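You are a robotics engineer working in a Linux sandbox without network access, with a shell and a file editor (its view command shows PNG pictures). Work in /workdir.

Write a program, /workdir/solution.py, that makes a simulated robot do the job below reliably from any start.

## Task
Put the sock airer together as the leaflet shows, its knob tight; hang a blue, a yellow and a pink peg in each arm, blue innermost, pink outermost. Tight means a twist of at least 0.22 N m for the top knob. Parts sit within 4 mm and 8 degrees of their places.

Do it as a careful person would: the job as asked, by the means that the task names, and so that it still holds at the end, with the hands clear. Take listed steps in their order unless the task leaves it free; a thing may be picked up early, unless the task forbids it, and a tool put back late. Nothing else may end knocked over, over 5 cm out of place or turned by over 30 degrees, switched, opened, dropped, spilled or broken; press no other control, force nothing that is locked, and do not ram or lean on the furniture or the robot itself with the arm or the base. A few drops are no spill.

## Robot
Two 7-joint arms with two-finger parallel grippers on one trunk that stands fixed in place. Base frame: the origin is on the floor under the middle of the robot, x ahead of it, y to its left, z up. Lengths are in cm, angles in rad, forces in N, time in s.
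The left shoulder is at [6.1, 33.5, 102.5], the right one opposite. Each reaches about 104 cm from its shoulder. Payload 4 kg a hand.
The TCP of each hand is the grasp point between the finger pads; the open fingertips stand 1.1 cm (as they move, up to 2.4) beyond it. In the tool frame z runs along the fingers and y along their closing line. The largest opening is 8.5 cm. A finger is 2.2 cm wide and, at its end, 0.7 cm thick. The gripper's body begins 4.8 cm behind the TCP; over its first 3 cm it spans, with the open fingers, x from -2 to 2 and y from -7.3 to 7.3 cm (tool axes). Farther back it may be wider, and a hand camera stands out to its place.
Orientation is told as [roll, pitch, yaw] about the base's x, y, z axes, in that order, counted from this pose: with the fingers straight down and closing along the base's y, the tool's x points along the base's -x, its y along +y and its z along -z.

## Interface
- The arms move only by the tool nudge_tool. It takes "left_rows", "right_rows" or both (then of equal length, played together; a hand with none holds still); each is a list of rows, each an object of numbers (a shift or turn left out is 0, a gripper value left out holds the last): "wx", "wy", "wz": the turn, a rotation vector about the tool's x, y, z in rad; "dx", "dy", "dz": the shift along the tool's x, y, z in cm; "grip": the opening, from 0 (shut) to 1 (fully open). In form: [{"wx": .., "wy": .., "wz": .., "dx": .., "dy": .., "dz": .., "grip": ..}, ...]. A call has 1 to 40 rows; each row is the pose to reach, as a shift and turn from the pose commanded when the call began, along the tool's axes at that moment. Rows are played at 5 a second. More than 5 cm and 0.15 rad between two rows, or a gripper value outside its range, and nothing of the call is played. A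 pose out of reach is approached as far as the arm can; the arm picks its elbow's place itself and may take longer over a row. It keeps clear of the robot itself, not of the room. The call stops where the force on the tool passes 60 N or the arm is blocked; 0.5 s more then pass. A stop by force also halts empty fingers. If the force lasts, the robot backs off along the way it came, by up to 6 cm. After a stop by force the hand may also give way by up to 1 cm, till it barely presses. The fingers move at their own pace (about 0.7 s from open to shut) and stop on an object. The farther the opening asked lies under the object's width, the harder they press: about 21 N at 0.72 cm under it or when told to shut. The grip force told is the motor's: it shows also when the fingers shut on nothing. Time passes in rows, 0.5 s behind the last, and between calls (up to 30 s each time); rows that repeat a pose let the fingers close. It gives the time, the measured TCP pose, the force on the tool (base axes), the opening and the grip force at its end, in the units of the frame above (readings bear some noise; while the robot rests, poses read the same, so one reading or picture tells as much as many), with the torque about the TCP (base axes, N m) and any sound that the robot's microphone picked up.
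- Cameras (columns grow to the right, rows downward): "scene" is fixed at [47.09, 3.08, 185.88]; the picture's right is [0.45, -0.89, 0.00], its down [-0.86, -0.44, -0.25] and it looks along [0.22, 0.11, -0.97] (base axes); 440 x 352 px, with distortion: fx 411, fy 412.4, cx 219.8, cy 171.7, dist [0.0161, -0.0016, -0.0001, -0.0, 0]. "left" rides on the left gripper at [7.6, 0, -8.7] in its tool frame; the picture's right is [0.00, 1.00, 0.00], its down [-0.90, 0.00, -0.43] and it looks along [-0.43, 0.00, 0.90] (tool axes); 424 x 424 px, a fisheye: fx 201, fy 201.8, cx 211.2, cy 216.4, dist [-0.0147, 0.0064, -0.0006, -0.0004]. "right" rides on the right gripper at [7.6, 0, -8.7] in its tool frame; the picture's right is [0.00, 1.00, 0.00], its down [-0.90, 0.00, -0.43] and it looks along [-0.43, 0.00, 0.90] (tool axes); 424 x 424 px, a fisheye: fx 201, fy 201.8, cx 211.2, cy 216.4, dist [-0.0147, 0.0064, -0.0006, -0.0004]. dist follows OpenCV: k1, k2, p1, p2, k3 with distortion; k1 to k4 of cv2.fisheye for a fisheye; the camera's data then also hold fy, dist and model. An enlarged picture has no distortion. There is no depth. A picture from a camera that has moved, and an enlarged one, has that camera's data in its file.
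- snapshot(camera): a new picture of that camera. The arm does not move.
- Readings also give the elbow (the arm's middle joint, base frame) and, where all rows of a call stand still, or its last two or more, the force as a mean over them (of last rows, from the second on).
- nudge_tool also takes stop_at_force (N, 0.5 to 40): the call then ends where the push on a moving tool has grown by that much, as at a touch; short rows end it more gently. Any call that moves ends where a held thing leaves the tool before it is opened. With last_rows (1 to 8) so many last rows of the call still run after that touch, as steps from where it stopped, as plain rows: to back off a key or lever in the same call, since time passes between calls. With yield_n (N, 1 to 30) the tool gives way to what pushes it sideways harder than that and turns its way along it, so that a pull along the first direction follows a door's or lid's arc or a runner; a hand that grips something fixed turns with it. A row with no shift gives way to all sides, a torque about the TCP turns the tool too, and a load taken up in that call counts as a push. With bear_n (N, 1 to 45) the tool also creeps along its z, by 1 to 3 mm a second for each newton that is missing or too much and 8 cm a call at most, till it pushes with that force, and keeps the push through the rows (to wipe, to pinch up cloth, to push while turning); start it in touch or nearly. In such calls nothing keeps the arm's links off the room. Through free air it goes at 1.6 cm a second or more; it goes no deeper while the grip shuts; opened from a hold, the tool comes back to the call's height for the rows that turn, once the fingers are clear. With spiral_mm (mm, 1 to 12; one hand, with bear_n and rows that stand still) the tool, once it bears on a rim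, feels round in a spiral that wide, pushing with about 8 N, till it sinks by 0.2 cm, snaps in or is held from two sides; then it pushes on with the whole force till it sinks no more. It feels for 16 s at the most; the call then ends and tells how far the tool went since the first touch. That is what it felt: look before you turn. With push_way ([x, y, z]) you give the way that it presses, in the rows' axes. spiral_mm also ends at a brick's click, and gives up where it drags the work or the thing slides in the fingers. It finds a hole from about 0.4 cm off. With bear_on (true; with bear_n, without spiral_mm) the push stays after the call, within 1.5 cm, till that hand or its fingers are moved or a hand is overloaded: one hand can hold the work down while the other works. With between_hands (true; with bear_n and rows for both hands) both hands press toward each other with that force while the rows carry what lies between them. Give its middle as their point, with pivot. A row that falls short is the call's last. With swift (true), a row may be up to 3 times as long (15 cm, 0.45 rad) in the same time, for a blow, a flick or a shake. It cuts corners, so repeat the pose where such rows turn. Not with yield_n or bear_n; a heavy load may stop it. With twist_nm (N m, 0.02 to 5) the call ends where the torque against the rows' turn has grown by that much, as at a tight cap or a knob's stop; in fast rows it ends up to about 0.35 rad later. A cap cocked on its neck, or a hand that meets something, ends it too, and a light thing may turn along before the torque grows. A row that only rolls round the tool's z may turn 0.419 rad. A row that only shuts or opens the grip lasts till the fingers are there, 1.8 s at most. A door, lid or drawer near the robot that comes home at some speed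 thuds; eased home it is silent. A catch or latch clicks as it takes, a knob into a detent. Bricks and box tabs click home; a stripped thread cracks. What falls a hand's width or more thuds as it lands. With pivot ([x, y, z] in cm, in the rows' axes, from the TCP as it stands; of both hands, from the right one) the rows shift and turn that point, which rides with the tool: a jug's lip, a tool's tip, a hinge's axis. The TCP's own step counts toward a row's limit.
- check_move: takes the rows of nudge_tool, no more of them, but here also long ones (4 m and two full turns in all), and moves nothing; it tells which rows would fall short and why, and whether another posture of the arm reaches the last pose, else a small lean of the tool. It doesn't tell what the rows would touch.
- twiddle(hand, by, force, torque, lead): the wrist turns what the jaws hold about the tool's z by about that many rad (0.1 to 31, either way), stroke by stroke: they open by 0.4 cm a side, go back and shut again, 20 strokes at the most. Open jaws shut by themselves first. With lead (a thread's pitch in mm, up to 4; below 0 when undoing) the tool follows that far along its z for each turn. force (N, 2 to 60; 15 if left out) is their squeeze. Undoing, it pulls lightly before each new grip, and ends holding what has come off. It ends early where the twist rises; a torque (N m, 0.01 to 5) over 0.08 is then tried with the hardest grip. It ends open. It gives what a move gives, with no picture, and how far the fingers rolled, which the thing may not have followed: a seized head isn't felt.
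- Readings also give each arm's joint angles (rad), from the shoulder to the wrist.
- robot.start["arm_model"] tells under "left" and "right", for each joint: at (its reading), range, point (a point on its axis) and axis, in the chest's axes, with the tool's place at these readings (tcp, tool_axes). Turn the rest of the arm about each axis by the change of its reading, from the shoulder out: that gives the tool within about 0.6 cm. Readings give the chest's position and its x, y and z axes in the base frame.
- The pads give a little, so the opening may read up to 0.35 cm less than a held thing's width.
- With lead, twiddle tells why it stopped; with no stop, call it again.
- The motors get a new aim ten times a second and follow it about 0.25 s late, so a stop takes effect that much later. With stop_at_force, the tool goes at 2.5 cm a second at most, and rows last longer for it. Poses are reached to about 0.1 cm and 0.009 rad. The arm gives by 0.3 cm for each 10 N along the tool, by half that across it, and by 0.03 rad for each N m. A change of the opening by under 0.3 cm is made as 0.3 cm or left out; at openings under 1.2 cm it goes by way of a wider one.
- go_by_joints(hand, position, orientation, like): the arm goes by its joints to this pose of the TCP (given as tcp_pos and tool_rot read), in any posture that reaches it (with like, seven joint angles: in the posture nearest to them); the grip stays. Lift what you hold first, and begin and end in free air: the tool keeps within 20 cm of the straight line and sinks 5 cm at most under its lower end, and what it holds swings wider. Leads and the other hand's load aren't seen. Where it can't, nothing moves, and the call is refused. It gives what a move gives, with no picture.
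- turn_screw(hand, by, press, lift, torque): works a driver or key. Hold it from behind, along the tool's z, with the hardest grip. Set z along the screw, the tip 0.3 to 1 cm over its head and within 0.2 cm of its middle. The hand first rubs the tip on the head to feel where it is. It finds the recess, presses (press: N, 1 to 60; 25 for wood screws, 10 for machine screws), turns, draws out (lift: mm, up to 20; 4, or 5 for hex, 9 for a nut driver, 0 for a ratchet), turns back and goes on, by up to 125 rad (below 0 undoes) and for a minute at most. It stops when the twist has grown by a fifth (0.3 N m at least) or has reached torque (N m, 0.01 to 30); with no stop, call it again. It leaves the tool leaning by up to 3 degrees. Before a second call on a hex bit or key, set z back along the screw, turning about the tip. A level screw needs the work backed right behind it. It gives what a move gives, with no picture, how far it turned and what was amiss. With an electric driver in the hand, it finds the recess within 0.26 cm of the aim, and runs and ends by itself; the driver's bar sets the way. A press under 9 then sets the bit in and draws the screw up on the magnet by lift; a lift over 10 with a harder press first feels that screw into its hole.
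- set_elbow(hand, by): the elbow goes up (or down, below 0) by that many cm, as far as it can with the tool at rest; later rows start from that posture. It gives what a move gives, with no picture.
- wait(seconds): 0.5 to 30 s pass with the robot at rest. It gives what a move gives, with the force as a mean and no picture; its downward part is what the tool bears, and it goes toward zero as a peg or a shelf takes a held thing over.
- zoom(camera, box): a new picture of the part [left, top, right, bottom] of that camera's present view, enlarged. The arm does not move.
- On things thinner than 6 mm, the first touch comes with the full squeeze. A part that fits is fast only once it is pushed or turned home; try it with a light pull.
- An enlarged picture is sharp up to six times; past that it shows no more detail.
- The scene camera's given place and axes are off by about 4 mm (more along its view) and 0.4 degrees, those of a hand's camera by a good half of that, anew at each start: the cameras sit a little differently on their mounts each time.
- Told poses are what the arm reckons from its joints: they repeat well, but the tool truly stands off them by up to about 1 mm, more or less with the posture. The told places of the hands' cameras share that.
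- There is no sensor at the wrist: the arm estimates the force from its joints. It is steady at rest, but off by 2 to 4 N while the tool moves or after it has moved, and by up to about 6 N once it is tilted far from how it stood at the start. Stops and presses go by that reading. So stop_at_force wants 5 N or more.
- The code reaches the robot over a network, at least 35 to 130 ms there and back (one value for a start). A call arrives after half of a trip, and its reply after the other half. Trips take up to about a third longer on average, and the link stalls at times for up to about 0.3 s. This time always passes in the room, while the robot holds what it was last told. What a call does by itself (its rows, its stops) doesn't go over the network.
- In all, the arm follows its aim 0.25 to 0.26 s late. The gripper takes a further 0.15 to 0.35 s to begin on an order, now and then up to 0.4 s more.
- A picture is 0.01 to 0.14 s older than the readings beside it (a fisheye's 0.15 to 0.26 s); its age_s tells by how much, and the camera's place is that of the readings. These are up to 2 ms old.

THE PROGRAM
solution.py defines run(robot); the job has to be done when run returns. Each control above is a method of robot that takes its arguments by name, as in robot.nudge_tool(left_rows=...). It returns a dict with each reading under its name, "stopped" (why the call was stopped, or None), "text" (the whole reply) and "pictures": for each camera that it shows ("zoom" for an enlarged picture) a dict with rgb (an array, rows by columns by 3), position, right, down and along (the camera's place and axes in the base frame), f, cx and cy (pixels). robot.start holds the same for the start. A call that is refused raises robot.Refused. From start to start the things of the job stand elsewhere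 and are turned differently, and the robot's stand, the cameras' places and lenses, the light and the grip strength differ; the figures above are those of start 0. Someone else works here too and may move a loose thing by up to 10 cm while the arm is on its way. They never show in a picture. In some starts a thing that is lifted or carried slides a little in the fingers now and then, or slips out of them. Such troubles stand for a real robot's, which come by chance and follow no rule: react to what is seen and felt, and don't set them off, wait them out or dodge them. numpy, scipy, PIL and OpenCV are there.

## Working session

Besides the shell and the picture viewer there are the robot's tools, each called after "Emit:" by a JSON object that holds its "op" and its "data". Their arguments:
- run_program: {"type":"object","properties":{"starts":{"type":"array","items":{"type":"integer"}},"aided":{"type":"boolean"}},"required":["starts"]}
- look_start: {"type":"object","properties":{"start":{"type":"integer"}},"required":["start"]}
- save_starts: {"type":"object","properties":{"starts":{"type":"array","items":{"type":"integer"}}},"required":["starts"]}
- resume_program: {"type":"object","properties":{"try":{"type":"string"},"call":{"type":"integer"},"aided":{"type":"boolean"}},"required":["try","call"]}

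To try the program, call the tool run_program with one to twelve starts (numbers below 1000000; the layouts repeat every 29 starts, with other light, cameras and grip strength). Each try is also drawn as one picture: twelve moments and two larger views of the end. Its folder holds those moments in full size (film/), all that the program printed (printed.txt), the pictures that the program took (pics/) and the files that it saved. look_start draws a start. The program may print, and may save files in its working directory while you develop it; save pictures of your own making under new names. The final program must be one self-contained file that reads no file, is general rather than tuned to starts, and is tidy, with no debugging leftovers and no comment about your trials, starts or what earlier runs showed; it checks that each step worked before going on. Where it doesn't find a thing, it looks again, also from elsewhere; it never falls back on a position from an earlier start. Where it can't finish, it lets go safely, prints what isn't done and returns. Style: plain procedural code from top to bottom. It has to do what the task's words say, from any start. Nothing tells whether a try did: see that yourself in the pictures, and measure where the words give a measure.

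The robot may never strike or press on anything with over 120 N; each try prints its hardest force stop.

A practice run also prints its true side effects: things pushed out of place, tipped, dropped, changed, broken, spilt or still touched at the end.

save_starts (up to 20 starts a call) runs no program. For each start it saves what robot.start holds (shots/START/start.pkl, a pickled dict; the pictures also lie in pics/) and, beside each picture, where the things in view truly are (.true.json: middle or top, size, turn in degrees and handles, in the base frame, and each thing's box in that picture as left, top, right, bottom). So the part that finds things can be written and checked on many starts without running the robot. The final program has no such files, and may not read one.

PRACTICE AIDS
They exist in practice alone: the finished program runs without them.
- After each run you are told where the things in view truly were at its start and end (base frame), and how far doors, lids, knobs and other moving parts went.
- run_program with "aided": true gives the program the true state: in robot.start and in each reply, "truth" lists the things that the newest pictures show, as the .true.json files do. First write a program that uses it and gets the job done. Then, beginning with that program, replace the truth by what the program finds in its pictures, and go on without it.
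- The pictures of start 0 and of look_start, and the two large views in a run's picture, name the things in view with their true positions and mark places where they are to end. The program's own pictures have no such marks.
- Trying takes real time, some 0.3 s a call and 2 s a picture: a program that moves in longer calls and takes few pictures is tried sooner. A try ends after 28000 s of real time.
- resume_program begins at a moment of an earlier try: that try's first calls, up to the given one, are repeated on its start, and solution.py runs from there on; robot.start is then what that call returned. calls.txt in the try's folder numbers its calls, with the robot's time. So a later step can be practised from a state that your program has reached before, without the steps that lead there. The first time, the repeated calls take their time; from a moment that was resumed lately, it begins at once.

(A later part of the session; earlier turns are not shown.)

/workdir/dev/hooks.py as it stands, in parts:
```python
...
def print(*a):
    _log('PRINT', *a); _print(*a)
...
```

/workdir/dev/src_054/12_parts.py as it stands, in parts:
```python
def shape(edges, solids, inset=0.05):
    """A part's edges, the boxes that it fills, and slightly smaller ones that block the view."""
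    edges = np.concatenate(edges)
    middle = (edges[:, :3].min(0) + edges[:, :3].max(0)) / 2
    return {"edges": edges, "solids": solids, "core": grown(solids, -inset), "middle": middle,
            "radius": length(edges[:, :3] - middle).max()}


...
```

Emit:
{"op": "run_program", "data": {"starts": [346,347,348,349,350,351,352,353,354,355,356,357]}}

```text
start 346: the program ran to its end; ended at 1549 s after 886 calls; force stops 0; side effects: none; picture: runs/055_start346/film.png
truly, at the start (base frame, cm): airer foot middle [63.6, -50.2, 74.6], turned 50.0 degrees; square post middle [80.1, -34.1, 81.8], turned -135.0 degrees; square hub middle [44.9, -66.3, 74.0], turned -37.0 degrees; slotted arm middle [85.6, -13.4, 72.9], turned -65.0 degrees; slotted arm middle [67.7, -32.6, 72.9], turned -3.0 degrees; slotted arm middle [33.7, -61.1, 74.7], turned -137.0 degrees; slotted arm middle [33.3, -73.6, 74.3], turned 32.0 degrees; pink airer peg middle [75.0, -7.1, 75.9], turned -135.0 degrees; blue airer peg middle [72.1, -10.1, 75.9], turned -135.0 degrees; yellow airer peg middle [69.1, -13.1, 75.9], turned -135.0 degrees; yellow airer peg middle [66.1, -16.0, 75.9], turned -135.0 degrees; pink airer peg middle [63.2, -19.0, 75.9], turned -135.0 degrees; blue airer peg middle [60.2, -22.0, 75.9], turned -135.0 degrees; yellow airer peg middle [34.2, -50.4, 75.9], turned -137.0 degrees; pink airer peg middle [31.1, -53.3, 75.9], turned -137.0 degrees; blue airer peg middle [28.1, -56.1, 75.9], turned -137.0 degrees
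truly, at the end (base frame, cm): airer foot middle [57.5, -47.0, 74.6], turned 14.0 degrees; square post middle [57.5, -47.0, 83.2], turned -76.0 degrees; square hub middle [57.5, -47.0, 88.8], turned 13.0 degrees; slotted arm middle [55.7, -39.1, 89.3], turned 103.0 degrees; slotted arm middle [65.3, -45.1, 89.3], turned 13.0 degrees; slotted arm middle [49.7, -48.9, 89.3], turned -166.0 degrees; slotted arm middle [59.5, -54.7, 89.3], turned -76.0 degrees; pink airer peg middle [70.4, -44.0, 89.1], turned -167.0 degrees; blue airer peg middle [63.6, -45.6, 89.1], turned -166.0 degrees; yellow airer peg middle [67.0, -44.7, 89.1], turned -166.0 degrees; yellow airer peg middle [59.9, -56.4, 89.1], turned 104.0 degrees; pink airer peg middle [60.8, -59.8, 89.2], turned 104.0 degrees; blue airer peg middle [51.5, -48.5, 89.1], turned -167.0 degrees; yellow airer peg middle [48.1, -49.3, 89.2], turned -166.0 degrees; pink airer peg middle [54.5, -34.1, 89.1], turned 103.0 degrees; blue airer peg middle [59.0, -53.0, 89.1], turned 104.0 degrees
Trying again: the arm left the right hand.
Trying again: the right hand did not get round the yellow peg.
The sock airer is complete.

start 347: the program ran to its end; ended at 1500 s after 807 calls; force stops 0; side effects: none; picture: runs/055_start347/film.png
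truly, at the start (base frame, cm): airer foot middle [73.8, 9.8, 74.6], turned -119.0 degrees; square post middle [85.8, 37.5, 81.8], turned -90.0 degrees; square hub middle [86.4, -11.0, 74.0], turned -76.0 degrees; slotted arm middle [58.4, 30.2, 72.9], turned 79.0 degrees; slotted arm middle [79.0, 32.0, 73.0], turned -94.0 degrees; slotted arm middle [68.0, -22.5, 73.4], turned -85.0 degrees; slotted arm middle [91.4, -24.5, 73.1], turned 51.0 degrees; pink airer peg middle [63.1, 53.0, 75.9], turned -90.0 degrees; blue airer peg middle [63.1, 48.8, 75.9], turned -90.0 degrees; yellow airer peg middle [63.1, 44.6, 75.9], turned -90.0 degrees; yellow airer peg middle [63.1, 40.4, 75.9], turned -90.0 degrees; pink airer peg middle [63.1, 36.2, 75.9], turned -90.0 degrees; blue airer peg middle [63.1, 32.0, 75.9], turned -90.0 degrees; yellow airer peg middle [63.5, -8.1, 75.9], turned -86.0 degrees; pink airer peg middle [63.8, -12.3, 75.9], turned -86.0 degrees; blue airer peg middle [64.1, -16.5, 75.9], turned -86.0 degrees
truly, at the end (base frame, cm): airer foot middle [67.1, 12.1, 74.6], turned -88.0 degrees; square post middle [67.1, 12.1, 83.2], turned -88.0 degrees; square hub middle [67.1, 12.2, 88.8], turned -90.0 degrees; slotted arm middle [59.1, 12.1, 89.3], turned -179.0 degrees; slotted arm middle [67.1, 4.1, 89.3], turned -90.0 degrees; slotted arm middle [75.1, 12.1, 89.3], turned -1.0 degrees; slotted arm middle [67.1, 20.2, 89.3], turned 90.0 degrees; pink airer peg middle [67.1, 25.4, 89.2], turned 90.0 degrees; blue airer peg middle [67.1, 18.3, 89.1], turned 91.0 degrees; yellow airer peg middle [67.1, 21.8, 89.1], turned 90.0 degrees; yellow airer peg middle [76.8, 12.1, 89.1], turned 0.0 degrees; pink airer peg middle [53.9, 12.0, 89.2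], turned -179.0 degrees; blue airer peg middle [60.9, 12.1, 89.1], turned 0.0 degrees; yellow airer peg middle [57.4, 12.1, 89.2], turned -180.0 degrees; pink airer peg middle [67.2, -1.0, 89.1], turned -90.0 degrees; blue airer peg middle [67.2, 6.0, 89.1], turned -90.0 degrees
Trying again: the arm left the right hand.
The sock airer is complete.

start 348: the program ran to its end; ended at 1487 s after 813 calls; force stops 0; side effects: none; picture: runs/055_start348/film.png
truly, at the start (base frame, cm): airer foot middle [71.9, 19.2, 74.6], turned 10.0 degrees; square post middle [83.2, 40.9, 81.8], turned -87.0 degrees; square hub middle [78.1, -11.8, 74.0], turned -5.0 degrees; slotted arm middle [67.6, 47.9, 74.7], turned -87.0 degrees; slotted arm middle [73.1, 48.2, 74.7], turned -87.0 degrees; slotted arm middle [71.1, -14.5, 74.7], turned -100.0 degrees; slotted arm middle [72.5, -30.1, 73.3], turned -148.0 degrees; pink airer peg middle [59.7, 55.2, 75.9], turned -87.0 degrees; blue airer peg middle [59.9, 51.0, 75.9], turned -87.0 degrees; yellow airer peg middle [60.2, 46.8, 75.9], turned -87.0 degrees; yellow airer peg middle [60.4, 42.6, 75.9], turned -87.0 degrees; pink airer peg middle [60.6, 38.4, 75.9], turned -87.0 degrees; blue airer peg middle [60.8, 34.2, 75.9], turned -87.0 degrees; yellow airer peg middle [60.0, -7.4, 75.9], turned -90.0 degrees; pink airer peg middle [60.0, -11.6, 75.9], turned -90.0 degrees; blue airer peg middle [60.0, -15.8, 75.9], turned -90.0 degrees
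truly, at the end (base frame, cm): airer foot middle [63.3, 13.7, 74.6], turned 1.0 degrees; square post middle [63.3, 13.7, 83.2], turned -89.0 degrees; square hub middle [63.3, 13.7, 88.8], turned 0.0 degrees; slotted arm middle [63.2, 5.7, 89.3], turned -90.0 degrees; slotted arm middle [63.4, 21.8, 89.3], turned 89.0 degrees; slotted arm middle [55.2, 13.7, 89.3], turned -180.0 degrees; slotted arm middle [71.3, 13.7, 89.3], turned 0.0 degrees; pink airer peg middle [50.0, 13.7, 89.1], turned -180.0 degrees; blue airer peg middle [57.1, 13.7, 89.1], turned 180.0 degrees; yellow airer peg middle [63.5, 23.4, 89.1], turned 89.0 degrees; yellow airer peg middle [73.0, 13.8, 89.1], turned 180.0 degrees; pink airer peg middle [63.5, 26.9, 89.2], turned 89.0 degrees; blue airer peg middle [63.4, 19.9, 89.1], turned 89.0 degrees; yellow airer peg middle [53.6, 13.7, 89.1], turned -1.0 degrees; pink airer peg middle [76.5, 13.7, 89.1], turned 0.0 degrees; blue airer peg middle [69.5, 13.7, 89.1], turned 0.0 degrees
Trying again: the yellow peg left the left hand.
The sock airer is complete.

start 349: the program ran to its end; ended at 1380 s after 755 calls; force stops 0; side effects: none; picture: runs/055_start349/film.png
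truly, at the start (base frame, cm): airer foot middle [78.5, 14.6, 74.6], turned -59.0 degrees; square post middle [83.0, 41.6, 81.8], turned -80.0 degrees; square hub middle [80.3, -11.8, 74.0], turned -82.0 degrees; slotted arm middle [66.7, 46.5, 74.7], turned -80.0 degrees; slotted arm middle [74.1, 45.3, 74.7], turned 85.0 degrees; slotted arm middle [65.0, -14.4, 74.7], turned -92.0 degrees; slotted arm middle [70.5, -14.6, 74.7], turned -92.0 degrees; pink airer peg middle [57.9, 52.7, 75.9], turned -80.0 degrees; blue airer peg middle [58.7, 48.6, 75.9], turned -80.0 degrees; yellow airer peg middle [59.4, 44.4, 75.9], turned -80.0 degrees; yellow airer peg middle [60.2, 40.3, 75.9], turned -80.0 degrees; pink airer peg middle [60.9, 36.2, 75.9], turned -80.0 degrees; blue airer peg middle [61.7, 32.0, 75.9], turned -80.0 degrees; yellow airer peg middle [57.8, -6.3, 75.9], turned -92.0 degrees; pink airer peg middle [57.6, -10.5, 75.9], turned -92.0 degrees; blue airer peg middle [57.4, -14.7, 75.9], turned -92.0 degrees
truly, at the end (base frame, cm): airer foot middle [61.5, 12.9, 74.6], turned -86.0 degrees; square post middle [61.5, 12.9, 83.1], turned -86.0 degrees; square hub middle [61.5, 12.9, 88.8], turned -87.0 degrees; slotted arm middle [62.0, 4.8, 89.3], turned -86.0 degrees; slotted arm middle [61.2, 20.9, 89.3], turned 92.0 degrees; slotted arm middle [53.5, 12.5, 89.3], turned -177.0 degrees; slotted arm middle [69.5, 13.3, 89.3], turned 3.0 degrees; pink airer peg middle [61.0, 26.0, 89.1], turned 93.0 degrees; blue airer peg middle [55.3, 12.6, 89.1], turned -179.0 degrees; yellow airer peg middle [61.2, 22.6, 89.1], turned 93.0 degrees; yellow airer peg middle [71.2, 13.4, 89.1], turned 3.0 degrees; pink airer peg middle [48.3, 12.3, 89.1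], turned -177.0 degrees; blue airer peg middle [61.2, 19.0, 89.1], turned 92.0 degrees; yellow airer peg middle [51.9, 12.4, 89.1], turned 2.0 degrees; pink airer peg middle [74.7, 13.5, 89.2], turned 3.0 degrees; blue airer peg middle [67.7, 13.1, 89.1], turned 3.0 degrees
Trying again: the arm left the left hand.
The sock airer is complete.

start 350: the program ran to its end; ended at 1340 s after 731 calls; force stops 0; side effects: none; picture: runs/055_start350/film.png
truly, at the start (base frame, cm): airer foot middle [67.0, 12.6, 74.6], turned -79.0 degrees; square post middle [79.8, 38.3, 81.8], turned -90.0 degrees; square hub middle [80.8, -12.5, 74.0], turned -80.0 degrees; slotted arm middle [69.0, 49.4, 74.7], turned 144.0 degrees; slotted arm middle [72.8, 36.7, 73.4], turned 56.0 degrees; slotted arm middle [65.6, -15.7, 74.7], turned -90.0 degrees; slotted arm middle [82.5, -28.8, 72.9], turned -168.0 degrees; pink airer peg middle [57.2, 53.9, 75.9], turned -90.0 degrees; blue airer peg middle [57.2, 49.7, 75.9], turned -90.0 degrees; yellow airer peg middle [57.1, 45.5, 75.9], turned -90.0 degrees; yellow airer peg middle [57.1, 41.3, 75.9], turned -90.0 degrees; pink airer peg middle [57.1, 37.1, 75.9], turned -90.0 degrees; blue airer peg middle [57.1, 32.9, 75.9], turned -90.0 degrees; yellow airer peg middle [58.1, -8.0, 75.9], turned -90.0 degrees; pink airer peg middle [58.1, -12.2, 75.9], turned -90.0 degrees; blue airer peg middle [58.1, -16.4, 75.9], turned -90.0 degrees
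truly, at the end (base frame, cm): airer foot middle [67.0, 12.6, 74.6], turned -79.0 degrees; square post middle [67.0, 12.6, 83.1], turned -79.0 degrees; square hub middle [67.0, 12.6, 88.8], turned -80.0 degrees; slotted arm middle [65.6, 20.5, 89.3], turned 100.0 degrees; slotted arm middle [68.5, 4.7, 89.3], turned -79.0 degrees; slotted arm middle [74.9, 13.9, 89.3], turned 10.0 degrees; slotted arm middle [59.1, 11.1, 89.3], turned -170.0 degrees; pink airer peg middle [54.0, 10.2, 89.1], turned -170.0 degrees; blue airer peg middle [66.0, 18.7, 89.1], turned 100.0 degrees; yellow airer peg middle [65.3, 22.2, 89.1], turned 100.0 degrees; yellow airer peg middle [68.9, 3.0, 89.2], turned -80.0 degrees; pink airer peg middle [64.7, 25.6, 89.1], turned 101.0 degrees; blue airer peg middle [60.9, 11.5, 89.1], turned -171.0 degrees; yellow airer peg middle [57.5, 10.8, 89.1], turned 10.0 degrees; pink airer peg middle [69.5, -0.5, 89.2], turned -79.0 degrees; blue airer peg middle [73.1, 13.7, 89.1], turned 10.0 degrees
The sock airer is complete.

start 351: the program ran to its end; ended at 1475 s after 828 calls; force stops 0; side effects: none; picture: runs/055_start351/film.png
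truly, at the start (base frame, cm): airer foot middle [57.3, -42.5, 74.6], turned 45.0 degrees; square post middle [83.1, -32.7, 81.8], turned -133.0 degrees; square hub middle [44.7, -68.8, 74.0], turned -125.0 degrees; slotted arm middle [70.4, -6.6, 73.0], turned -145.0 degrees; slotted arm middle [78.2, -25.5, 74.0], turned -145.0 degrees; slotted arm middle [24.3, -69.8, 72.9], turned 49.0 degrees; slotted arm middle [35.6, -64.3, 74.7], turned -135.0 degrees; pink airer peg middle [77.0, -5.9, 75.9], turned -133.0 degrees; blue airer peg middle [74.2, -9.0, 75.9], turned -133.0 degrees; yellow airer peg middle [71.3, -12.1, 75.9], turned -133.0 degrees; yellow airer peg middle [68.4, -15.1, 75.9], turned -133.0 degrees; pink airer peg middle [65.6, -18.2, 75.9], turned -133.0 degrees; blue airer peg middle [62.7, -21.3, 75.9], turned -133.0 degrees; yellow airer peg middle [31.8, -49.6, 75.9], turned -135.0 degrees; pink airer peg middle [28.8, -52.6, 75.9], turned -135.0 degrees; blue airer peg middle [25.9, -55.6, 75.9], turned -135.0 degrees
truly, at the end (base frame, cm): airer foot middle [58.0, -45.8, 74.6], turned 16.0 degrees; square post middle [58.0, -45.8, 83.2], turned 16.0 degrees; square hub middle [58.0, -45.8, 88.8], turned -75.0 degrees; slotted arm middle [60.2, -53.6, 89.3], turned -75.0 degrees; slotted arm middle [65.8, -43.7, 89.3], turned 15.0 degrees; slotted arm middle [56.0, -38.0, 89.3], turned 105.0 degrees; slotted arm middle [50.3, -47.9, 89.3], turned -165.0 degrees; pink airer peg middle [70.8, -42.4, 89.1], turned -164.0 degrees; blue airer peg middle [64.0, -44.2, 89.1], turned -165.0 degrees; yellow airer peg middle [60.6, -55.2, 89.1], turned 105.0 degrees; yellow airer peg middle [55.6, -36.4, 89.1], turned 105.0 degrees;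 pink airer peg middle [61.6, -58.6, 89.1], turned 105.0 degrees; blue airer peg middle [59.7, -51.8, 89.1], turned 105.0 degrees; yellow airer peg middle [48.7, -48.4, 89.1], turned -165.0 degrees; pink airer peg middle [54.7, -33.0, 89.1], turned 105.0 degrees; blue airer peg middle [56.5, -39.8, 89.1], turned -75.0 degrees
Trying again: the arm left the right hand.
Trying again: the arm is not where it was.
The sock airer is complete.

start 352: the program ran to its end; ended at 1488 s after 767 calls; force stops 0; side effects: none; picture: runs/055_start352/film.png
truly, at the start (base frame, cm): airer foot middle [71.8, 9.8, 74.6], turned -2.0 degrees; square post middle [79.1, 36.9, 81.8], turned -99.0 degrees; square hub middle [81.6, -12.8, 74.0], turned -80.0 degrees; slotted arm middle [64.9, 32.0, 73.4], turned -2.0 degrees; slotted arm middle [67.6, 46.2, 74.7], turned 126.0 degrees; slotted arm middle [66.4, -16.0, 74.7], turned -90.0 degrees; slotted arm middle [71.9, -16.1, 74.7], turned -90.0 degrees; pink airer peg middle [59.2, 55.8, 75.9], turned -99.0 degrees; blue airer peg middle [58.6, 51.7, 75.9], turned -99.0 degrees; yellow airer peg middle [57.9, 47.6, 75.9], turned -99.0 degrees; yellow airer peg middle [57.2, 43.4, 75.9], turned -99.0 degrees; pink airer peg middle [56.5, 39.3, 75.9], turned -99.0 degrees; blue airer peg middle [55.8, 35.1, 75.9], turned -99.0 degrees; yellow airer peg middle [58.9, -8.3, 75.9], turned -90.0 degrees; pink airer peg middle [58.9, -12.5, 75.9], turned -90.0 degrees; blue airer peg middle [58.9, -16.7, 75.9], turned -90.0 degrees
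truly, at the end (base frame, cm): airer foot middle [61.5, 13.1, 74.6], turned -4.0 degrees; square post middle [61.5, 13.1, 83.2], turned -94.0 degrees; square hub middle [61.5, 13.0, 88.8], turned -96.0 degrees; slotted arm middle [69.5, 12.2, 89.3], turned -6.0 degrees; slotted arm middle [53.5, 13.8, 89.3], turned 174.0 degrees; slotted arm middle [60.7, 5.0, 89.3], turned -96.0 degrees; slotted arm middle [62.3, 21.0, 89.3], turned 84.0 degrees; pink airer peg middle [48.4, 14.3, 89.1], turned 174.0 degrees; blue airer peg middle [62.2, 19.2, 89.2], turned 85.0 degrees; yellow airer peg middle [71.2, 12.1, 89.1], turned 174.0 degrees; yellow airer peg middle [62.6, 22.7, 89.2], turned 84.0 degrees; pink airer peg middle [62.9, 26.2, 89.2], turned 84.0 degrees; blue airer peg middle [55.4, 13.6, 89.1], turned 173.0 degrees; yellow airer peg middle [51.9, 14.0, 89.1], turned -6.0 degrees; pink airer peg middle [74.7, 11.7, 89.2], turned -5.0 degrees; blue airer peg middle [67.7, 12.4, 89.1], turned -5.0 degrees
The sock airer is complete.

start 353: the program ran to its end; ended at 1456 s after 802 calls; force stops 0; side effects: none; picture: runs/055_start353/film.png
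truly, at the start (base frame, cm): airer foot middle [68.2, 9.6, 74.6], turned -88.0 degrees; square post middle [80.3, 36.9, 81.8], turned -101.0 degrees; square hub middle [79.7, -11.5, 74.0], turned 179.0 degrees; slotted arm middle [67.2, 31.5, 72.9], turned 130.0 degrees; slotted arm middle [66.0, 51.6, 74.7], turned -94.0 degrees; slotted arm middle [64.5, -20.9, 74.6], turned 79.0 degrees; slotted arm middle [71.2, -22.9, 73.9], turned -97.0 degrees; pink airer peg middle [60.9, 56.4, 75.9], turned -101.0 degrees; blue airer peg middle [60.1, 52.2, 75.9], turned -101.0 degrees; yellow airer peg middle [59.3, 48.1, 75.9], turned -101.0 degrees; yellow airer peg middle [58.5, 44.0, 75.9], turned -101.0 degrees; pink airer peg middle [57.7, 39.9, 75.9], turned -101.0 degrees; blue airer peg middle [57.0, 35.7, 75.9], turned -101.0 degrees; yellow airer peg middle [58.1, -8.0, 75.9], turned -90.0 degrees; pink airer peg middle [58.1, -12.2, 75.9], turned -90.0 degrees; blue airer peg middle [58.1, -16.4, 75.9], turned -90.0 degrees
truly, at the end (base frame, cm): airer foot middle [61.7, 13.7, 74.6], turned -95.0 degrees; square post middle [61.7, 13.7, 83.1], turned -96.0 degrees; square hub middle [61.7, 13.7, 88.8], turned -97.0 degrees; slotted arm middle [53.7, 14.7, 89.3], turned 173.0 degrees; slotted arm middle [62.9, 21.6, 89.3], turned 82.0 degrees; slotted arm middle [69.7, 12.6, 89.3], turned -8.0 degrees; slotted arm middle [60.9, 5.7, 89.3], turned -96.0 degrees; pink airer peg middle [63.6, 26.7, 89.1], turned -97.0 degrees; blue airer peg middle [62.6, 19.8, 89.1], turned 82.0 degrees; yellow airer peg middle [60.7, 4.0, 89.1], turned 84.0 degrees; yellow airer peg middle [63.1, 23.3, 89.1], turned 82.0 degrees; pink airer peg middle [48.6, 15.3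, 89.1], turned 173.0 degrees; blue airer peg middle [55.6, 14.5, 89.1], turned 173.0 degrees; yellow airer peg middle [52.0, 14.9, 89.1], turned -7.0 degrees; pink airer peg middle [74.8, 11.9, 89.1], turned -7.0 degrees; blue airer peg middle [67.9, 12.8, 89.1], turned -7.0 degrees
Trying again: the knob left the right hand.
Trying again: the yellow peg left the right hand.
The sock airer is complete.

start 354: the program ran to its end; ended at 1225 s after 654 calls; force stops 0; side effects: none; picture: runs/055_start354/film.png
truly, at the start (base frame, cm): airer foot middle [49.3, 53.9, 74.6], turned 78.0 degrees; square post middle [33.0, 82.5, 81.8], turned -40.0 degrees; square hub middle [79.0, 28.6, 74.0], turned -94.0 degrees; slotted arm middle [30.4, 67.4, 73.4], turned -128.0 degrees; slotted arm middle [11.6, 84.7, 72.9], turned 38.0 degrees; slotted arm middle [61.0, 27.4, 74.7], turned 125.0 degrees; slotted arm middle [63.9, 34.4, 74.7], turned -43.0 degrees; pink airer peg middle [6.5, 75.2, 75.9], turned -40.0 degrees; blue airer peg middle [9.7, 72.5, 75.9], turned -40.0 degrees; yellow airer peg middle [12.9, 69.7, 75.9], turned -40.0 degrees; yellow airer peg middle [16.1, 67.0, 75.9], turned -40.0 degrees; pink airer peg middle [19.3, 64.3, 75.9], turned -40.0 degrees; blue airer peg middle [22.5, 61.6, 75.9], turned -40.0 degrees; yellow airer peg middle [49.4, 30.1, 75.9], turned -43.0 degrees; pink airer peg middle [52.5, 27.3, 75.9], turned -43.0 degrees; blue airer peg middle [55.6, 24.4, 75.9], turned -43.0 degrees
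truly, at the end (base frame, cm): airer foot middle [49.3, 53.9, 74.6], turned 78.0 degrees; square post middle [49.3, 54.0, 83.1], turned -102.0 degrees; square hub middle [49.3, 54.0, 88.8], turned -102.0 degrees; slotted arm middle [41.5, 55.7, 89.3], turned 167.0 degrees; slotted arm middle [47.7, 46.1, 89.3], turned -102.0 degrees; slotted arm middle [57.2, 52.3, 89.3], turned -12.0 degrees; slotted arm middle [51.1, 61.8, 89.3], turned 77.0 degrees; pink airer peg middle [36.4, 57.0, 89.2], turned 167.0 degrees; blue airer peg middle [55.4, 52.7, 89.1], turned 168.0 degrees; yellow airer peg middle [58.9, 51.9, 89.1], turned 168.0 degrees; yellow airer peg middle [47.4, 44.4, 89.1], turned -102.0 degrees; pink airer peg middle [62.3, 51.2, 89.1], turned 168.0 degrees; blue airer peg middle [50.7, 60.0, 89.1], turned -102.0 degrees; yellow airer peg middle [51.4, 63.5, 89.1], turned 77.0 degrees; pink airer peg middle [46.7, 41.0, 89.2], turned 78.0 degrees; blue airer peg middle [48.1, 47.9, 89.1], turned 78.0 degrees
The sock airer is complete.

start 355: the program ran to its end; ended at 1497 s after 838 calls; force stops 0; side effects: none; picture: runs/055_start355/film.png
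truly, at the start (base frame, cm): airer foot middle [72.7, 15.2, 74.6], turned -69.0 degrees; square post middle [80.2, 44.8, 81.8], turned -91.0 degrees; square hub middle [79.0, -5.4, 74.0], turned -76.0 degrees; slotted arm middle [70.2, 43.0, 73.4], turned -141.0 degrees; slotted arm middle [74.2, 60.5, 72.9], turned -62.0 degrees; slotted arm middle [81.3, -22.5, 72.9], turned -173.0 degrees; slotted arm middle [65.8, -16.2, 74.6], turned 45.0 degrees; pink airer peg middle [57.7, 60.5, 75.9], turned -91.0 degrees; blue airer peg middle [57.6, 56.3, 75.9], turned -91.0 degrees; yellow airer peg middle [57.6, 52.1, 75.9], turned -91.0 degrees; yellow airer peg middle [57.5, 47.9, 75.9], turned -91.0 degrees; pink airer peg middle [57.5, 43.7, 75.9], turned -91.0 degrees; blue airer peg middle [57.4, 39.5, 75.9], turned -91.0 degrees; yellow airer peg middle [56.0, -2.7, 75.9], turned -86.0 degrees; pink airer peg middle [56.3, -6.8, 75.9], turned -86.0 degrees; blue airer peg middle [56.6, -11.0, 75.9], turned -86.0 degrees
truly, at the end (base frame, cm): airer foot middle [68.1, 20.9, 74.6], turned -59.0 degrees; square post middle [68.1, 20.9, 83.1], turned -59.0 degrees; square hub middle [68.1, 20.9, 88.8], turned -60.0 degrees; slotted arm middle [64.1, 27.9, 89.3], turned 120.0 degrees; slotted arm middle [75.1, 24.9, 89.3], turned 29.0 degrees; slotted arm middle [61.2, 16.8, 89.3], turned -149.0 degrees; slotted arm middle [72.1, 14.0, 89.3], turned -60.0 degrees; pink airer peg middle [56.8, 14.1, 89.1], turned -150.0 degrees; blue airer peg middle [62.8, 17.7, 89.1], turned -150.0 degrees; yellow airer peg middle [72.9, 12.5, 89.2], turned -60.0 degrees; yellow airer peg middle [59.8, 15.9, 89.1], turned -149.0 degrees; pink airer peg middle [74.7,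 9.4, 89.2], turned -60.0 degrees; blue airer peg middle [65.0, 26.3, 89.1], turned 121.0 degrees; yellow airer peg middle [63.2, 29.3, 89.1], turned -60.0 degrees; pink airer peg middle [61.5, 32.3, 89.1], turned -60.0 degrees; blue airer peg middle [71.2, 15.5, 89.1], turned -61.0 degrees
Trying again: the arm left the left hand.
Trying again: the yellow peg left the left hand.
The sock airer is complete.

start 356: the program ran to its end; ended at 1432 s after 749 calls; force stops 0; side effects: none; picture: runs/055_start356/film.png
truly, at the start (base frame, cm): airer foot middle [72.3, 11.8, 74.6], turned 129.0 degrees; square post middle [80.2, 41.7, 81.8], turned -86.0 degrees; square hub middle [74.8, -31.0, 74.0], turned 16.0 degrees; slotted arm middle [69.5, 40.3, 74.3], turned 169.0 degrees; slotted arm middle [70.0, 32.2, 73.0], turned -142.0 degrees; slotted arm middle [64.4, -21.0, 74.0], turned -92.0 degrees; slotted arm middle [83.5, -16.6, 72.9], turned 178.0 degrees; pink airer peg middle [56.5, 55.6, 75.9], turned -86.0 degrees; blue airer peg middle [56.7, 51.4, 75.9], turned -86.0 degrees; yellow airer peg middle [57.0, 47.2, 75.9], turned -86.0 degrees; yellow airer peg middle [57.3, 43.0, 75.9], turned -86.0 degrees; pink airer peg middle [57.6, 38.8, 75.9], turned -86.0 degrees; blue airer peg middle [57.9, 34.6, 75.9], turned -86.0 degrees; yellow airer peg middle [60.1, -8.5, 75.9], turned -92.0 degrees; pink airer peg middle [60.0, -12.7, 75.9], turned -92.0 degrees; blue airer peg middle [59.9, -16.9, 75.9], turned -92.0 degrees
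truly, at the end (base frame, cm): airer foot middle [61.7, 13.1, 74.6], turned 91.0 degrees; square post middle [61.7, 13.1, 83.1], turned -89.0 degrees; square hub middle [61.7, 13.1, 88.8], turned 0.0 degrees; slotted arm middle [69.7, 13.0, 89.3], turned -1.0 degrees; slotted arm middle [53.6, 13.0, 89.3], turned -180.0 degrees; slotted arm middle [61.8, 21.1, 89.3], turned 89.0 degrees; slotted arm middle [61.7, 5.0, 89.3], turned -90.0 degrees; pink airer peg middle [61.9, 26.2, 89.1], turned 89.0 degrees; blue airer peg middle [61.8, 19.3, 89.1], turned 89.0 degrees; yellow airer peg middle [71.4, 13.0, 89.1], turned -180.0 degrees; yellow airer peg middle [61.9, 22.8, 89.2], turned 89.0 degrees; pink airer peg middle [48.5, 13.0, 89.1], turned 180.0 degrees; blue airer peg middle [55.5, 13.0, 89.1], turned 180.0 degrees; yellow airer peg middle [52.0, 13.0, 89.1], turned 0.0 degrees; pink airer peg middle [74.9, 12.9, 89.1], turned 0.0 degrees; blue airer peg middle [67.9, 13.0, 89.1], turned 0.0 degrees
The sock airer is complete.

start 357: the program ran to its end; ended at 1420 s after 779 calls; force stops 0; side effects: none; picture: runs/055_start357/film.png
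truly, at the start (base frame, cm): airer foot middle [75.5, 13.1, 74.6], turned 148.0 degrees; square post middle [80.2, 39.6, 81.8], turned -88.0 degrees; square hub middle [77.3, -10.9, 74.0], turned 101.0 degrees; slotted arm middle [65.9, 39.3, 74.6], turned 87.0 degrees; slotted arm middle [66.9, 54.9, 72.9], turned -150.0 degrees; slotted arm middle [63.4, -26.7, 72.9], turned 85.0 degrees; slotted arm middle [79.8, -16.4, 73.4], turned 2.0 degrees; pink airer peg middle [56.9, 54.2, 75.9], turned -88.0 degrees; blue airer peg middle [57.1, 50.0, 75.9], turned -88.0 degrees; yellow airer peg middle [57.2, 45.8, 75.9], turned -88.0 degrees; yellow airer peg middle [57.4, 41.6, 75.9], turned -88.0 degrees; pink airer peg middle [57.6, 37.4, 75.9], turned -88.0 degrees; blue airer peg middle [57.7, 33.2, 75.9], turned -88.0 degrees; yellow airer peg middle [57.4, -8.2, 75.9], turned -88.0 degrees; pink airer peg middle [57.6, -12.4, 75.9], turned -88.0 degrees; blue airer peg middle [57.7, -16.6, 75.9], turned -88.0 degrees
truly, at the end (base frame, cm): airer foot middle [63.1, 12.8, 74.6], turned -178.0 degrees; square post middle [63.1, 12.8, 83.1], turned -88.0 degrees; square hub middle [63.1, 12.8, 88.8], turned 91.0 degrees; slotted arm middle [63.4, 4.7, 89.3], turned -87.0 degrees; slotted arm middle [55.1, 12.6, 89.3], turned -178.0 degrees; slotted arm middle [63.0, 20.8, 89.3], turned 91.0 degrees; slotted arm middle [71.1, 12.9, 89.3], turned 1.0 degrees; pink airer peg middle [49.9, 12.4, 89.1], turned -178.0 degrees; blue airer peg middle [63.0, 18.9, 89.1], turned 91.0 degrees; yellow airer peg middle [72.8, 12.9, 89.1], turned -179.0 degrees; yellow airer peg middle [63.0, 22.5, 89.1], turned 91.0 degrees; pink airer peg middle [62.9, 26.0, 89.1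], turned 91.0 degrees; blue airer peg middle [57.0, 12.6, 89.1], turned 2.0 degrees; yellow airer peg middle [53.4, 12.5, 89.1], turned 2.0 degrees; pink airer peg middle [76.3, 13.0, 89.1], turned 1.0 degrees; blue airer peg middle [69.3, 12.8, 89.1], turned 1.0 degrees
Trying again: the arm is not where it was.
The sock airer is complete.
```

```bash
cd /workdir; ls runs/055_start346 runs/055_start346/film; cp solution.py dev/solution_055.py; tail -5 runs/055_start346/calls.txt | cut -c1-250; grep -n "twist_nm" runs/055_start346/calls.txt | cut -c1-300
```

```text
runs/055_start346:
calls.txt
film
film.png
pics
printed.txt
solution.py

runs/055_start346/film:
00_0s.png
01_107s.png
02_134s.png
03_194s.png
04_242s.png
05_339s.png
06_420s.png
07_594s.png
08_849s.png
09_1161s.png
10_1357s.png
11_1549s.png
882 1538.2 s nudge_tool
883 1540.4 s nudge_tool
884 1545.6 s nudge_tool
885 1547.4 s nudge_tool
886 1548.8 s nudge_tool
```

View /workdir/runs/055_start346/film.png

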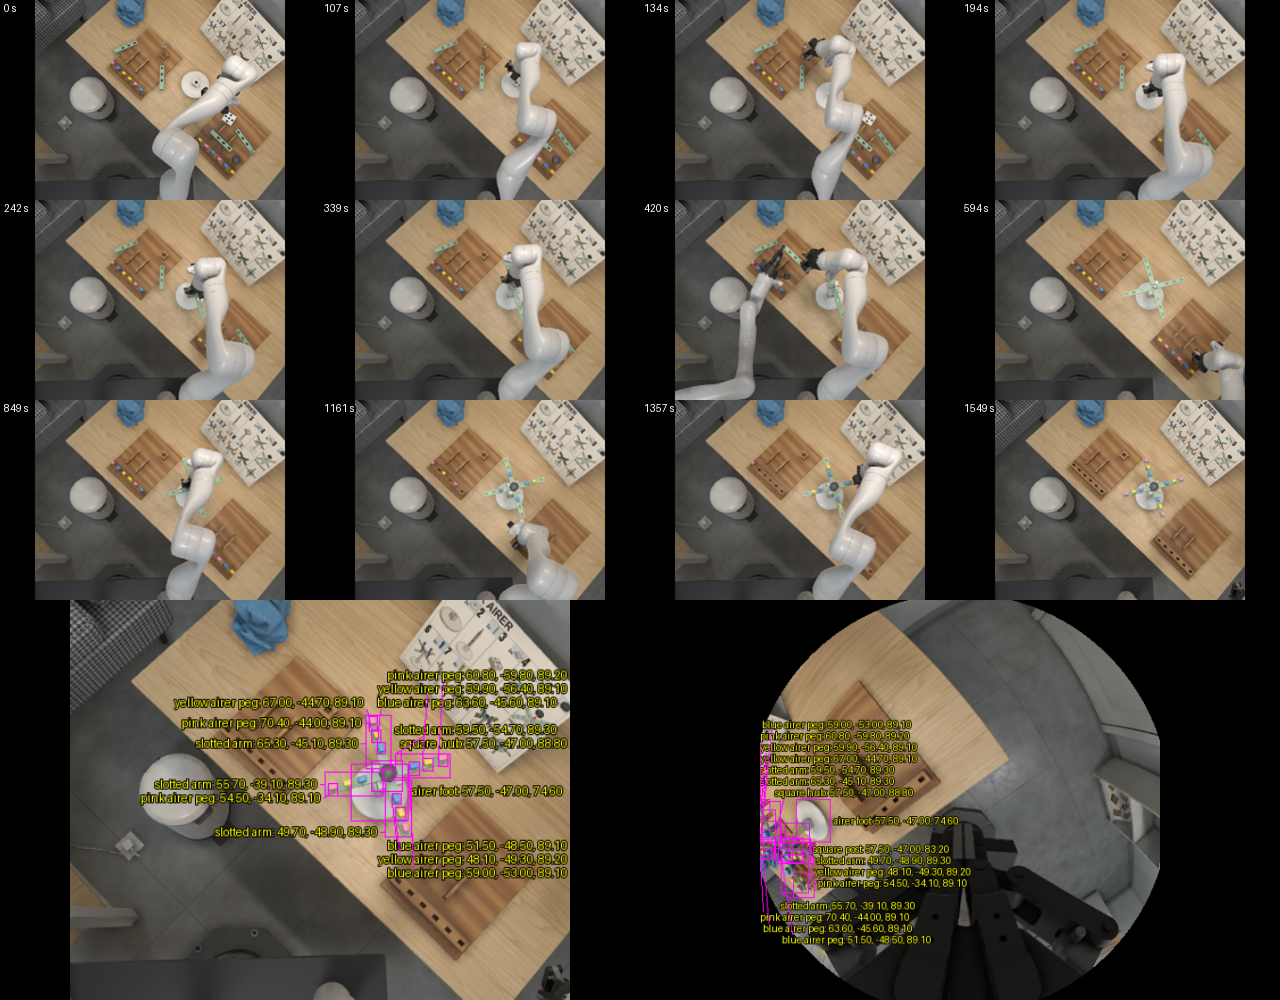

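```bash
cd /workdir; cat > dev/ends.py <<'E'
import sys,glob,cv2,numpy as np
tiles=[]
for d in sorted(glob.glob('/workdir/runs/%s_*'%sys.argv[1])):
    im=cv2.imread(sorted(glob.glob(d+'/film/*.png'))[-1]); f=im.astype(float)+4
    g=np.log(f[...,1]/f[...,2]); b=np.log(f[...,0]/f[...,2])
    first=cv2.imread(sorted(glob.glob(d+'/film/*.png'))[0]).astype(float)
    ch=np.abs(first-im).max(2)>25
    m=((g>0.08)&(g-0.6*b>0.08)&ch).astype(np.float32)
    y,x=np.unravel_index(cv2.GaussianBlur(m,(0,0),25).argmax(),m.shape)
    r=int(im.shape[1]*0.17)
    t=cv2.getRectSubPix(im,(2*r,2*r),(float(x),float(y)))
    t=cv2.resize(t,(400,400),interpolation=cv2.INTER_CUBIC)
    cv2.putText(t,d.split('start')[1],(5,20),0,0.7,(0,0,255),2); tiles.append(t)
while len(tiles)%4: tiles.append(tiles[0]*0)
cv2.imwrite('/workdir/pics/ends_%s.png'%sys.argv[1],np.vstack([np.hstack(tiles[i:i+4]) for i in range(0,len(tiles),4)]))
E
python dev/ends.py 055; cat runs/055_start346/printed.txt; ls runs/055_start346/pics | wc -l; du -sh runs/055_start346/pics
```

```text
Trying again: the arm left the right hand.
Trying again: the right hand did not get round the yellow peg.
The sock airer is complete.
676
74M	runs/055_start346/pics
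```

View /workdir/pics/ends_055.png

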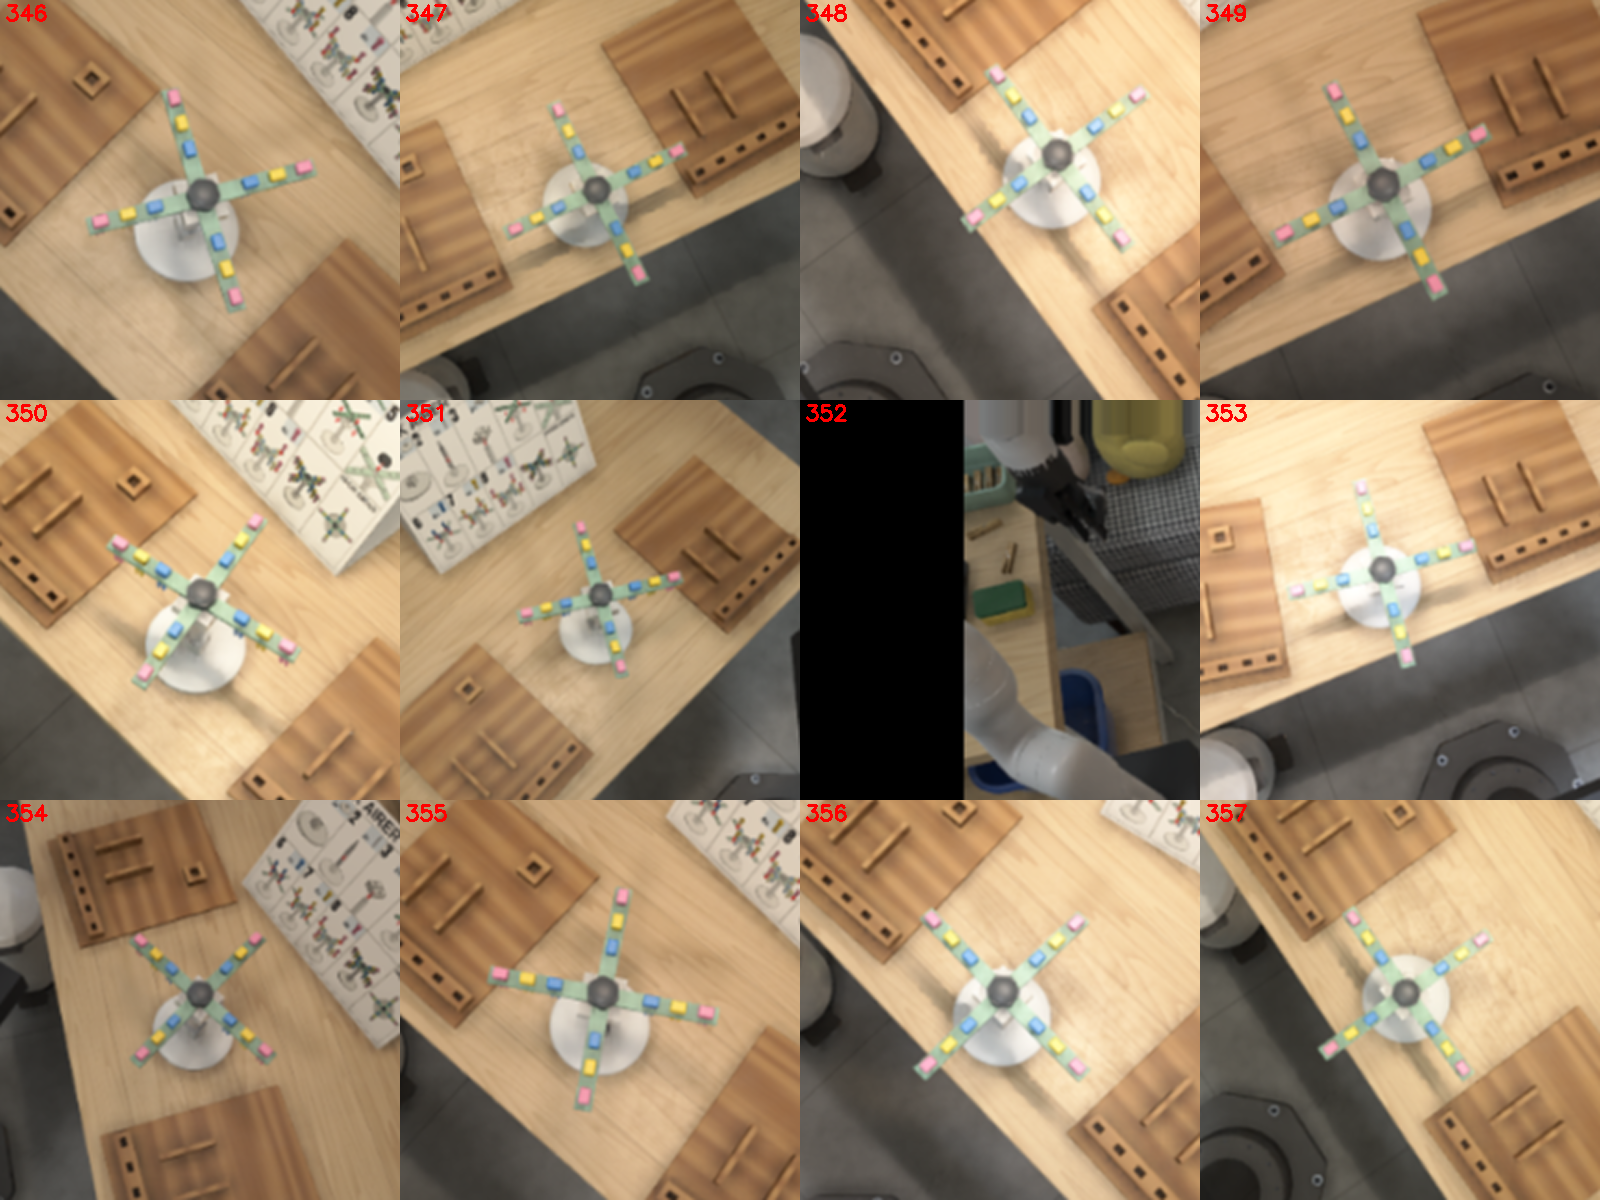

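```bash
cd /workdir; python - <<'E'
import glob,cv2
im=cv2.imread(sorted(glob.glob('runs/055_start352/film/*.png'))[-1]); print(im.shape)
cv2.imwrite('pics/end_352.png',cv2.resize(im,None,fx=2,fy=2,interpolation=cv2.INTER_CUBIC))
E
awk 'length>120 {print FILENAME": "FNR": "$0}' src/*.py; cat dev/hooks.py | head -120
```

```text
(400, 640, 3)
src/12_parts.py: 46:     return shape([base, top, flanks, rim(circle(0.5, 0, 12), -Z)], np.concatenate(plates + [boxes((-1, 1, -1, 1, 0, 2.2))]), 0.2)
src/40_survey.py: 257:     for thing, match in zip(sorted(group, key=lambda one: not one["standing"]), sorted(matches, key=lambda one: -one.share)):
src/50_plan.py: 164:     return np.array([stance_costs(table, one, obstacles(part), table["seating"], ENTRY[part["kind"]] + room, stretch_cost)


# ======================= development hooks
import pickle as _pk, time as _tm, traceback as _tb, base64 as _b64, zlib as _zl
np.set_printoptions(precision=2, suppress=True, linewidth=250)
_D = {'calls': 0, 'truth': [], 'n': 0, 'views': [], 't0': _tm.time(), 'states': [], 'match': None}
_logf = open('log.txt', 'w')
def _log(*a):
    _logf.write('%4d %6.0f ' % (_D['calls'], state.get('reading', {}).get('clock', 0)) + ' '.join(str(x) for x in a) + '\n'); _logf.flush()
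def _wrap(name):
    def deco(f):
        g = globals()[name]
        globals()[name] = lambda *a, **k: f(g, *a, **k)
    return deco
_print = print
def print(*a):
    _log('PRINT', *a); _print(*a)
@_wrap('call')
def _(g, name, **k):
    try: r = g(name, **k)
    except Exception as e:
        _D['calls'] += 1; _log('REFUSED', name, e); raise
    _D['calls'] += 1
    if name == 'zoom': _D.setdefault('zooms', []).append(r['pictures']['zoom'])
    if name == 'zoom' and r.get('truth'): _D['truth'] = r['truth']
    h = k.get('hand') or ('left' if 'left_rows' in k else 'right')
    if r.get('stopped') or r.get('heard') or name in ('twiddle', 'go_by_joints') or 'twist_nm' in k:
        _log('  !', name, h, r.get('stopped'), r.get('heard'), r.get('fingers rolled', ''), r.get(h + '_tcp_pos'), 'F', r.get(h + '_force'), 'M', r.get(h + '_wrist_torque'))
    return r
_CEN = {'arm': (0, 0, -1), 'peg': (0, 0, -3), 'post': (0, 0, 8.95), 'foot': (0, 0, 2.6)}
def _err(t, W=None):
    W = t['pose'] if W is None else W
    m = apply(W, _CEN.get(t['kind'], (0, 0, 0))); tilt = np.arccos(np.clip(W[2, 2], -1, 1)) / DEG; yaw = np.arctan2(W[1, 0], W[0, 0]) / DEG
    s = '%s#%d %s y%.1f t%.1f' % (t['name'], t['number'], m, yaw, tilt)
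    c = [u for u in _D['truth'] if t['kind'] in u['name'] and (t['kind'] != 'peg' or t['colour'] in u['name'])]
    if c:
        u = min(c, key=lambda u: length(u['centre'] - m))
        if length(u['centre'] - m) < 3: s += ' ERR %s y%.0f t%.0f' % (m - u['centre'], (yaw - u['yaw'] + 45) % 90 - 45, tilt - u['tilt'])
    return s
@_wrap('locate')
def _(g, model, guesses, view, *a, **k):
    m = g(model, guesses, view, *a, **k); _D['match'] = model, m, view, guesses, a[1:]; return m
def _overlay(view, items):
    im = (255 * (np.clip(view['rgb'], 0, 255) / 255.) ** .8).astype('u1')
    for model, W in items:
        for u in visible_edges(model, W, view)[1]: cv2.circle(im, tuple(np.round(u * 16).astype(int).tolist()), 12, (255, 0, 0), -1, cv2.LINE_AA, 4)
    return im
def _keep(tag, t):
    if not _D['match']: return
    model, m, view, guesses, args = _D['match']; _D['match'] = None; _D['n'] += 1
    _log('  v%d' % _D['n'], tag, view['camera'], 'q%.2f e%.1f' % (m.share, m.evidence), _err(t, t['pose'] if tag == 'loose' else m.pose))
    _D['views'].append({'n': _D['n'], 'tag': tag, 'kind': t['kind'], 'colour': t['colour'], 'model': next((k for k, v in SHAPES.items() if v is model), {k: np.float32(v) for k, v in model.items()}), 'match': tuple(m), 'guesses': guesses, 'args': args, 'truth': _D['truth'],
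        'tool': tool(view['camera']), 'view': {**{k: v for k, v in view.items() if k not in ('rgb', 'chroma')}, 'jpg': cv2.imencode('.jpg', np.clip(view['rgb'] * .9, 0, 255).astype('u1'), [1, 97, cv2.IMWRITE_JPEG_SAMPLING_FACTOR, cv2.IMWRITE_JPEG_SAMPLING_FACTOR_444])[1]}})
def _measured(name, tag, pick):
    @_wrap(name)
    def _(g, *a):
        t = pick(*a)
        try: r = g(*a)
        finally: _keep(tag, t)
        if tag == 'seated': _log('  rise %.2f' % r)
        return r
_measured('measure_loose', 'loose', lambda h, p: p)
_measured('measure_host', 'host', lambda h, s: s['host']['part'])
_measured('height_in_seat', 'seated', lambda h, p, s: p)
@_wrap('measure_load')
def _(g, h, p, *aa, **k):
    L = state['load'][holder_of(p)]; a = L['hold']; r = g(h, p, *aa, **k); _keep('load', p)
    d = pose(-1.5 * Z) @ L['hold'] @ inverse(a) @ pose(1.5 * Z); _log('     moved in hand', d[:3, 3], turn_vector(d[:3, :3]) / DEG, 'op', reading(h, 'opening')); return r
@_wrap('measure_roll')
def _(g, h, p):
    a = p['pose']; _D['match'] = None; g(h, p)
    if _D['match']: _keep('tenon', p); _log('     rolled by %.1f' % (turn_vector((inverse(a) @ p['pose'])[:3, :3])[0] / DEG))
@_wrap('align')
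def _(g, view, *a):
    r = g(view, *a); c = state['correction'][view['camera']]; _log('  ALIGN', view['camera'], '%.2f' % r, c[:3, 3], turn_vector(c[:3, :3]) / DEG); return r
@_wrap('look')
def _(g, *a):
    _D['zooms'] = []; v = g(*a)
    if _MAXSTEPS < 10: _D.setdefault('looks', []).append({'args': a, 'zooms': _D['zooms'], 'state': _frozen(), 'truth': _D['truth']})
    return v
@_wrap('tamp')
def _(g, *a):
    r = g(*a); _log('  TAMP %.2f' % r); return r
@_wrap('survey')
def _(g, view, *a):
    t = _tm.process_time(); r = g(view, *a); _D['n'] += 1
    _log('survey s%d' % _D['n'], view['camera'], 'cpu %.0f' % (_tm.process_time() - t), 'missing', [t['name'] for t in things('missing')])
    im = _overlay(dict(view, blockers=NO_BOXES), [(SHAPES[t['kind']], t['pose']) for t in things('loose', 'fitted')])
    cv2.imwrite('s%d.jpg' % _D['n'], im[..., ::-1], [1, 85])
    if things('missing'): _pk.dump(({**view, 'chroma': None, 'rgb': np.clip(view['rgb'], 0, 255).astype('u1')}, _frozen()), open('s%d.pkl' % _D['n'], 'wb'))
    return r
@_wrap('best_way')
def _(g, p, where, table, before):
    w = g(p, where, table, before); G = table['poses'][w['grasp']]
    _log('way', p['name'], w['hand'], 'cost %.1f' % w['cost'], 'HANDOVER' * (w['meeting'] is not None), 'g%d' % w['grasp'], 'at', G[:3, 3], 'z', G[:3, 2], 'y', G[:3, 1], 'hold %.1f' % table['holding'][w['grasp']]); return w
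@_wrap('route')
def _(g, h, goal, heights):
    t = _tm.process_time(); r = g(h, goal, heights); path = sum(r, []); o = OTHER[h]
    room = gaps(placed(path, body_of(h)), np.r_[obstacles(), limbs(o)[:2], placed(tool(o), body_of(o))], 2.5).reshape(len(path), -1).min(1)
    if room.min() < min(1.2, room[0] - .1, room[-1] - .1) or room.min() < 0 or len(heights) == 1 or not np.isfinite(strain(h, np.array(path)).max()):
        _log('  route', h, 'n', [len(x) for x in r], 'room %.1f (%.1f %.1f)' % (room.min(), room[0], room[-1]), 'strain', [round(float(strain(h, np.array(x)).max()), 1) for x in r], 'cpu %.1f' % (_tm.process_time() - t))
    return r
@_wrap('follow')
def _(g, h, path, **k):
    r = g(h, path, **k)
    if not r and not k: _log('  SHORT', h, path[-1][:3, 3], tool(h)[:3, 3], 'angle %.2f' % apart(path[-1], tool(h))[1], reading(h, 'joint angles'), np.array(posture(h, tool(h))), state['reading']['text'][:200].replace('\n', ' '))
    return r
@_wrap('press')
def _(g, h, goal, *a):
    r = g(h, goal, *a); L = state['load'][h]
    if L or not r: _log('  press', r, 'left', tool(h)[:3, 3] - goal[:3, 3], 'F', reading(h, 'force'), 'off seat %s' % (L['part']['pose'][:3, 3] - seat_pose(L['part']['seat'])[:3, 3]) if L and L['part'].get('seat') and L['part']['seat']['host']['part'] else '')
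    return r
@_wrap('is_contorted')
def _(g, h):
    r = g(h)
    if r: _log('  CONTORTED', h, reading(h, 'joint angles'), plain_joints(h, tool(h)))
    return r
_rng = np.random.default_rng()
class _Dropped(Exception): pass
@_wrap('do_step')
```

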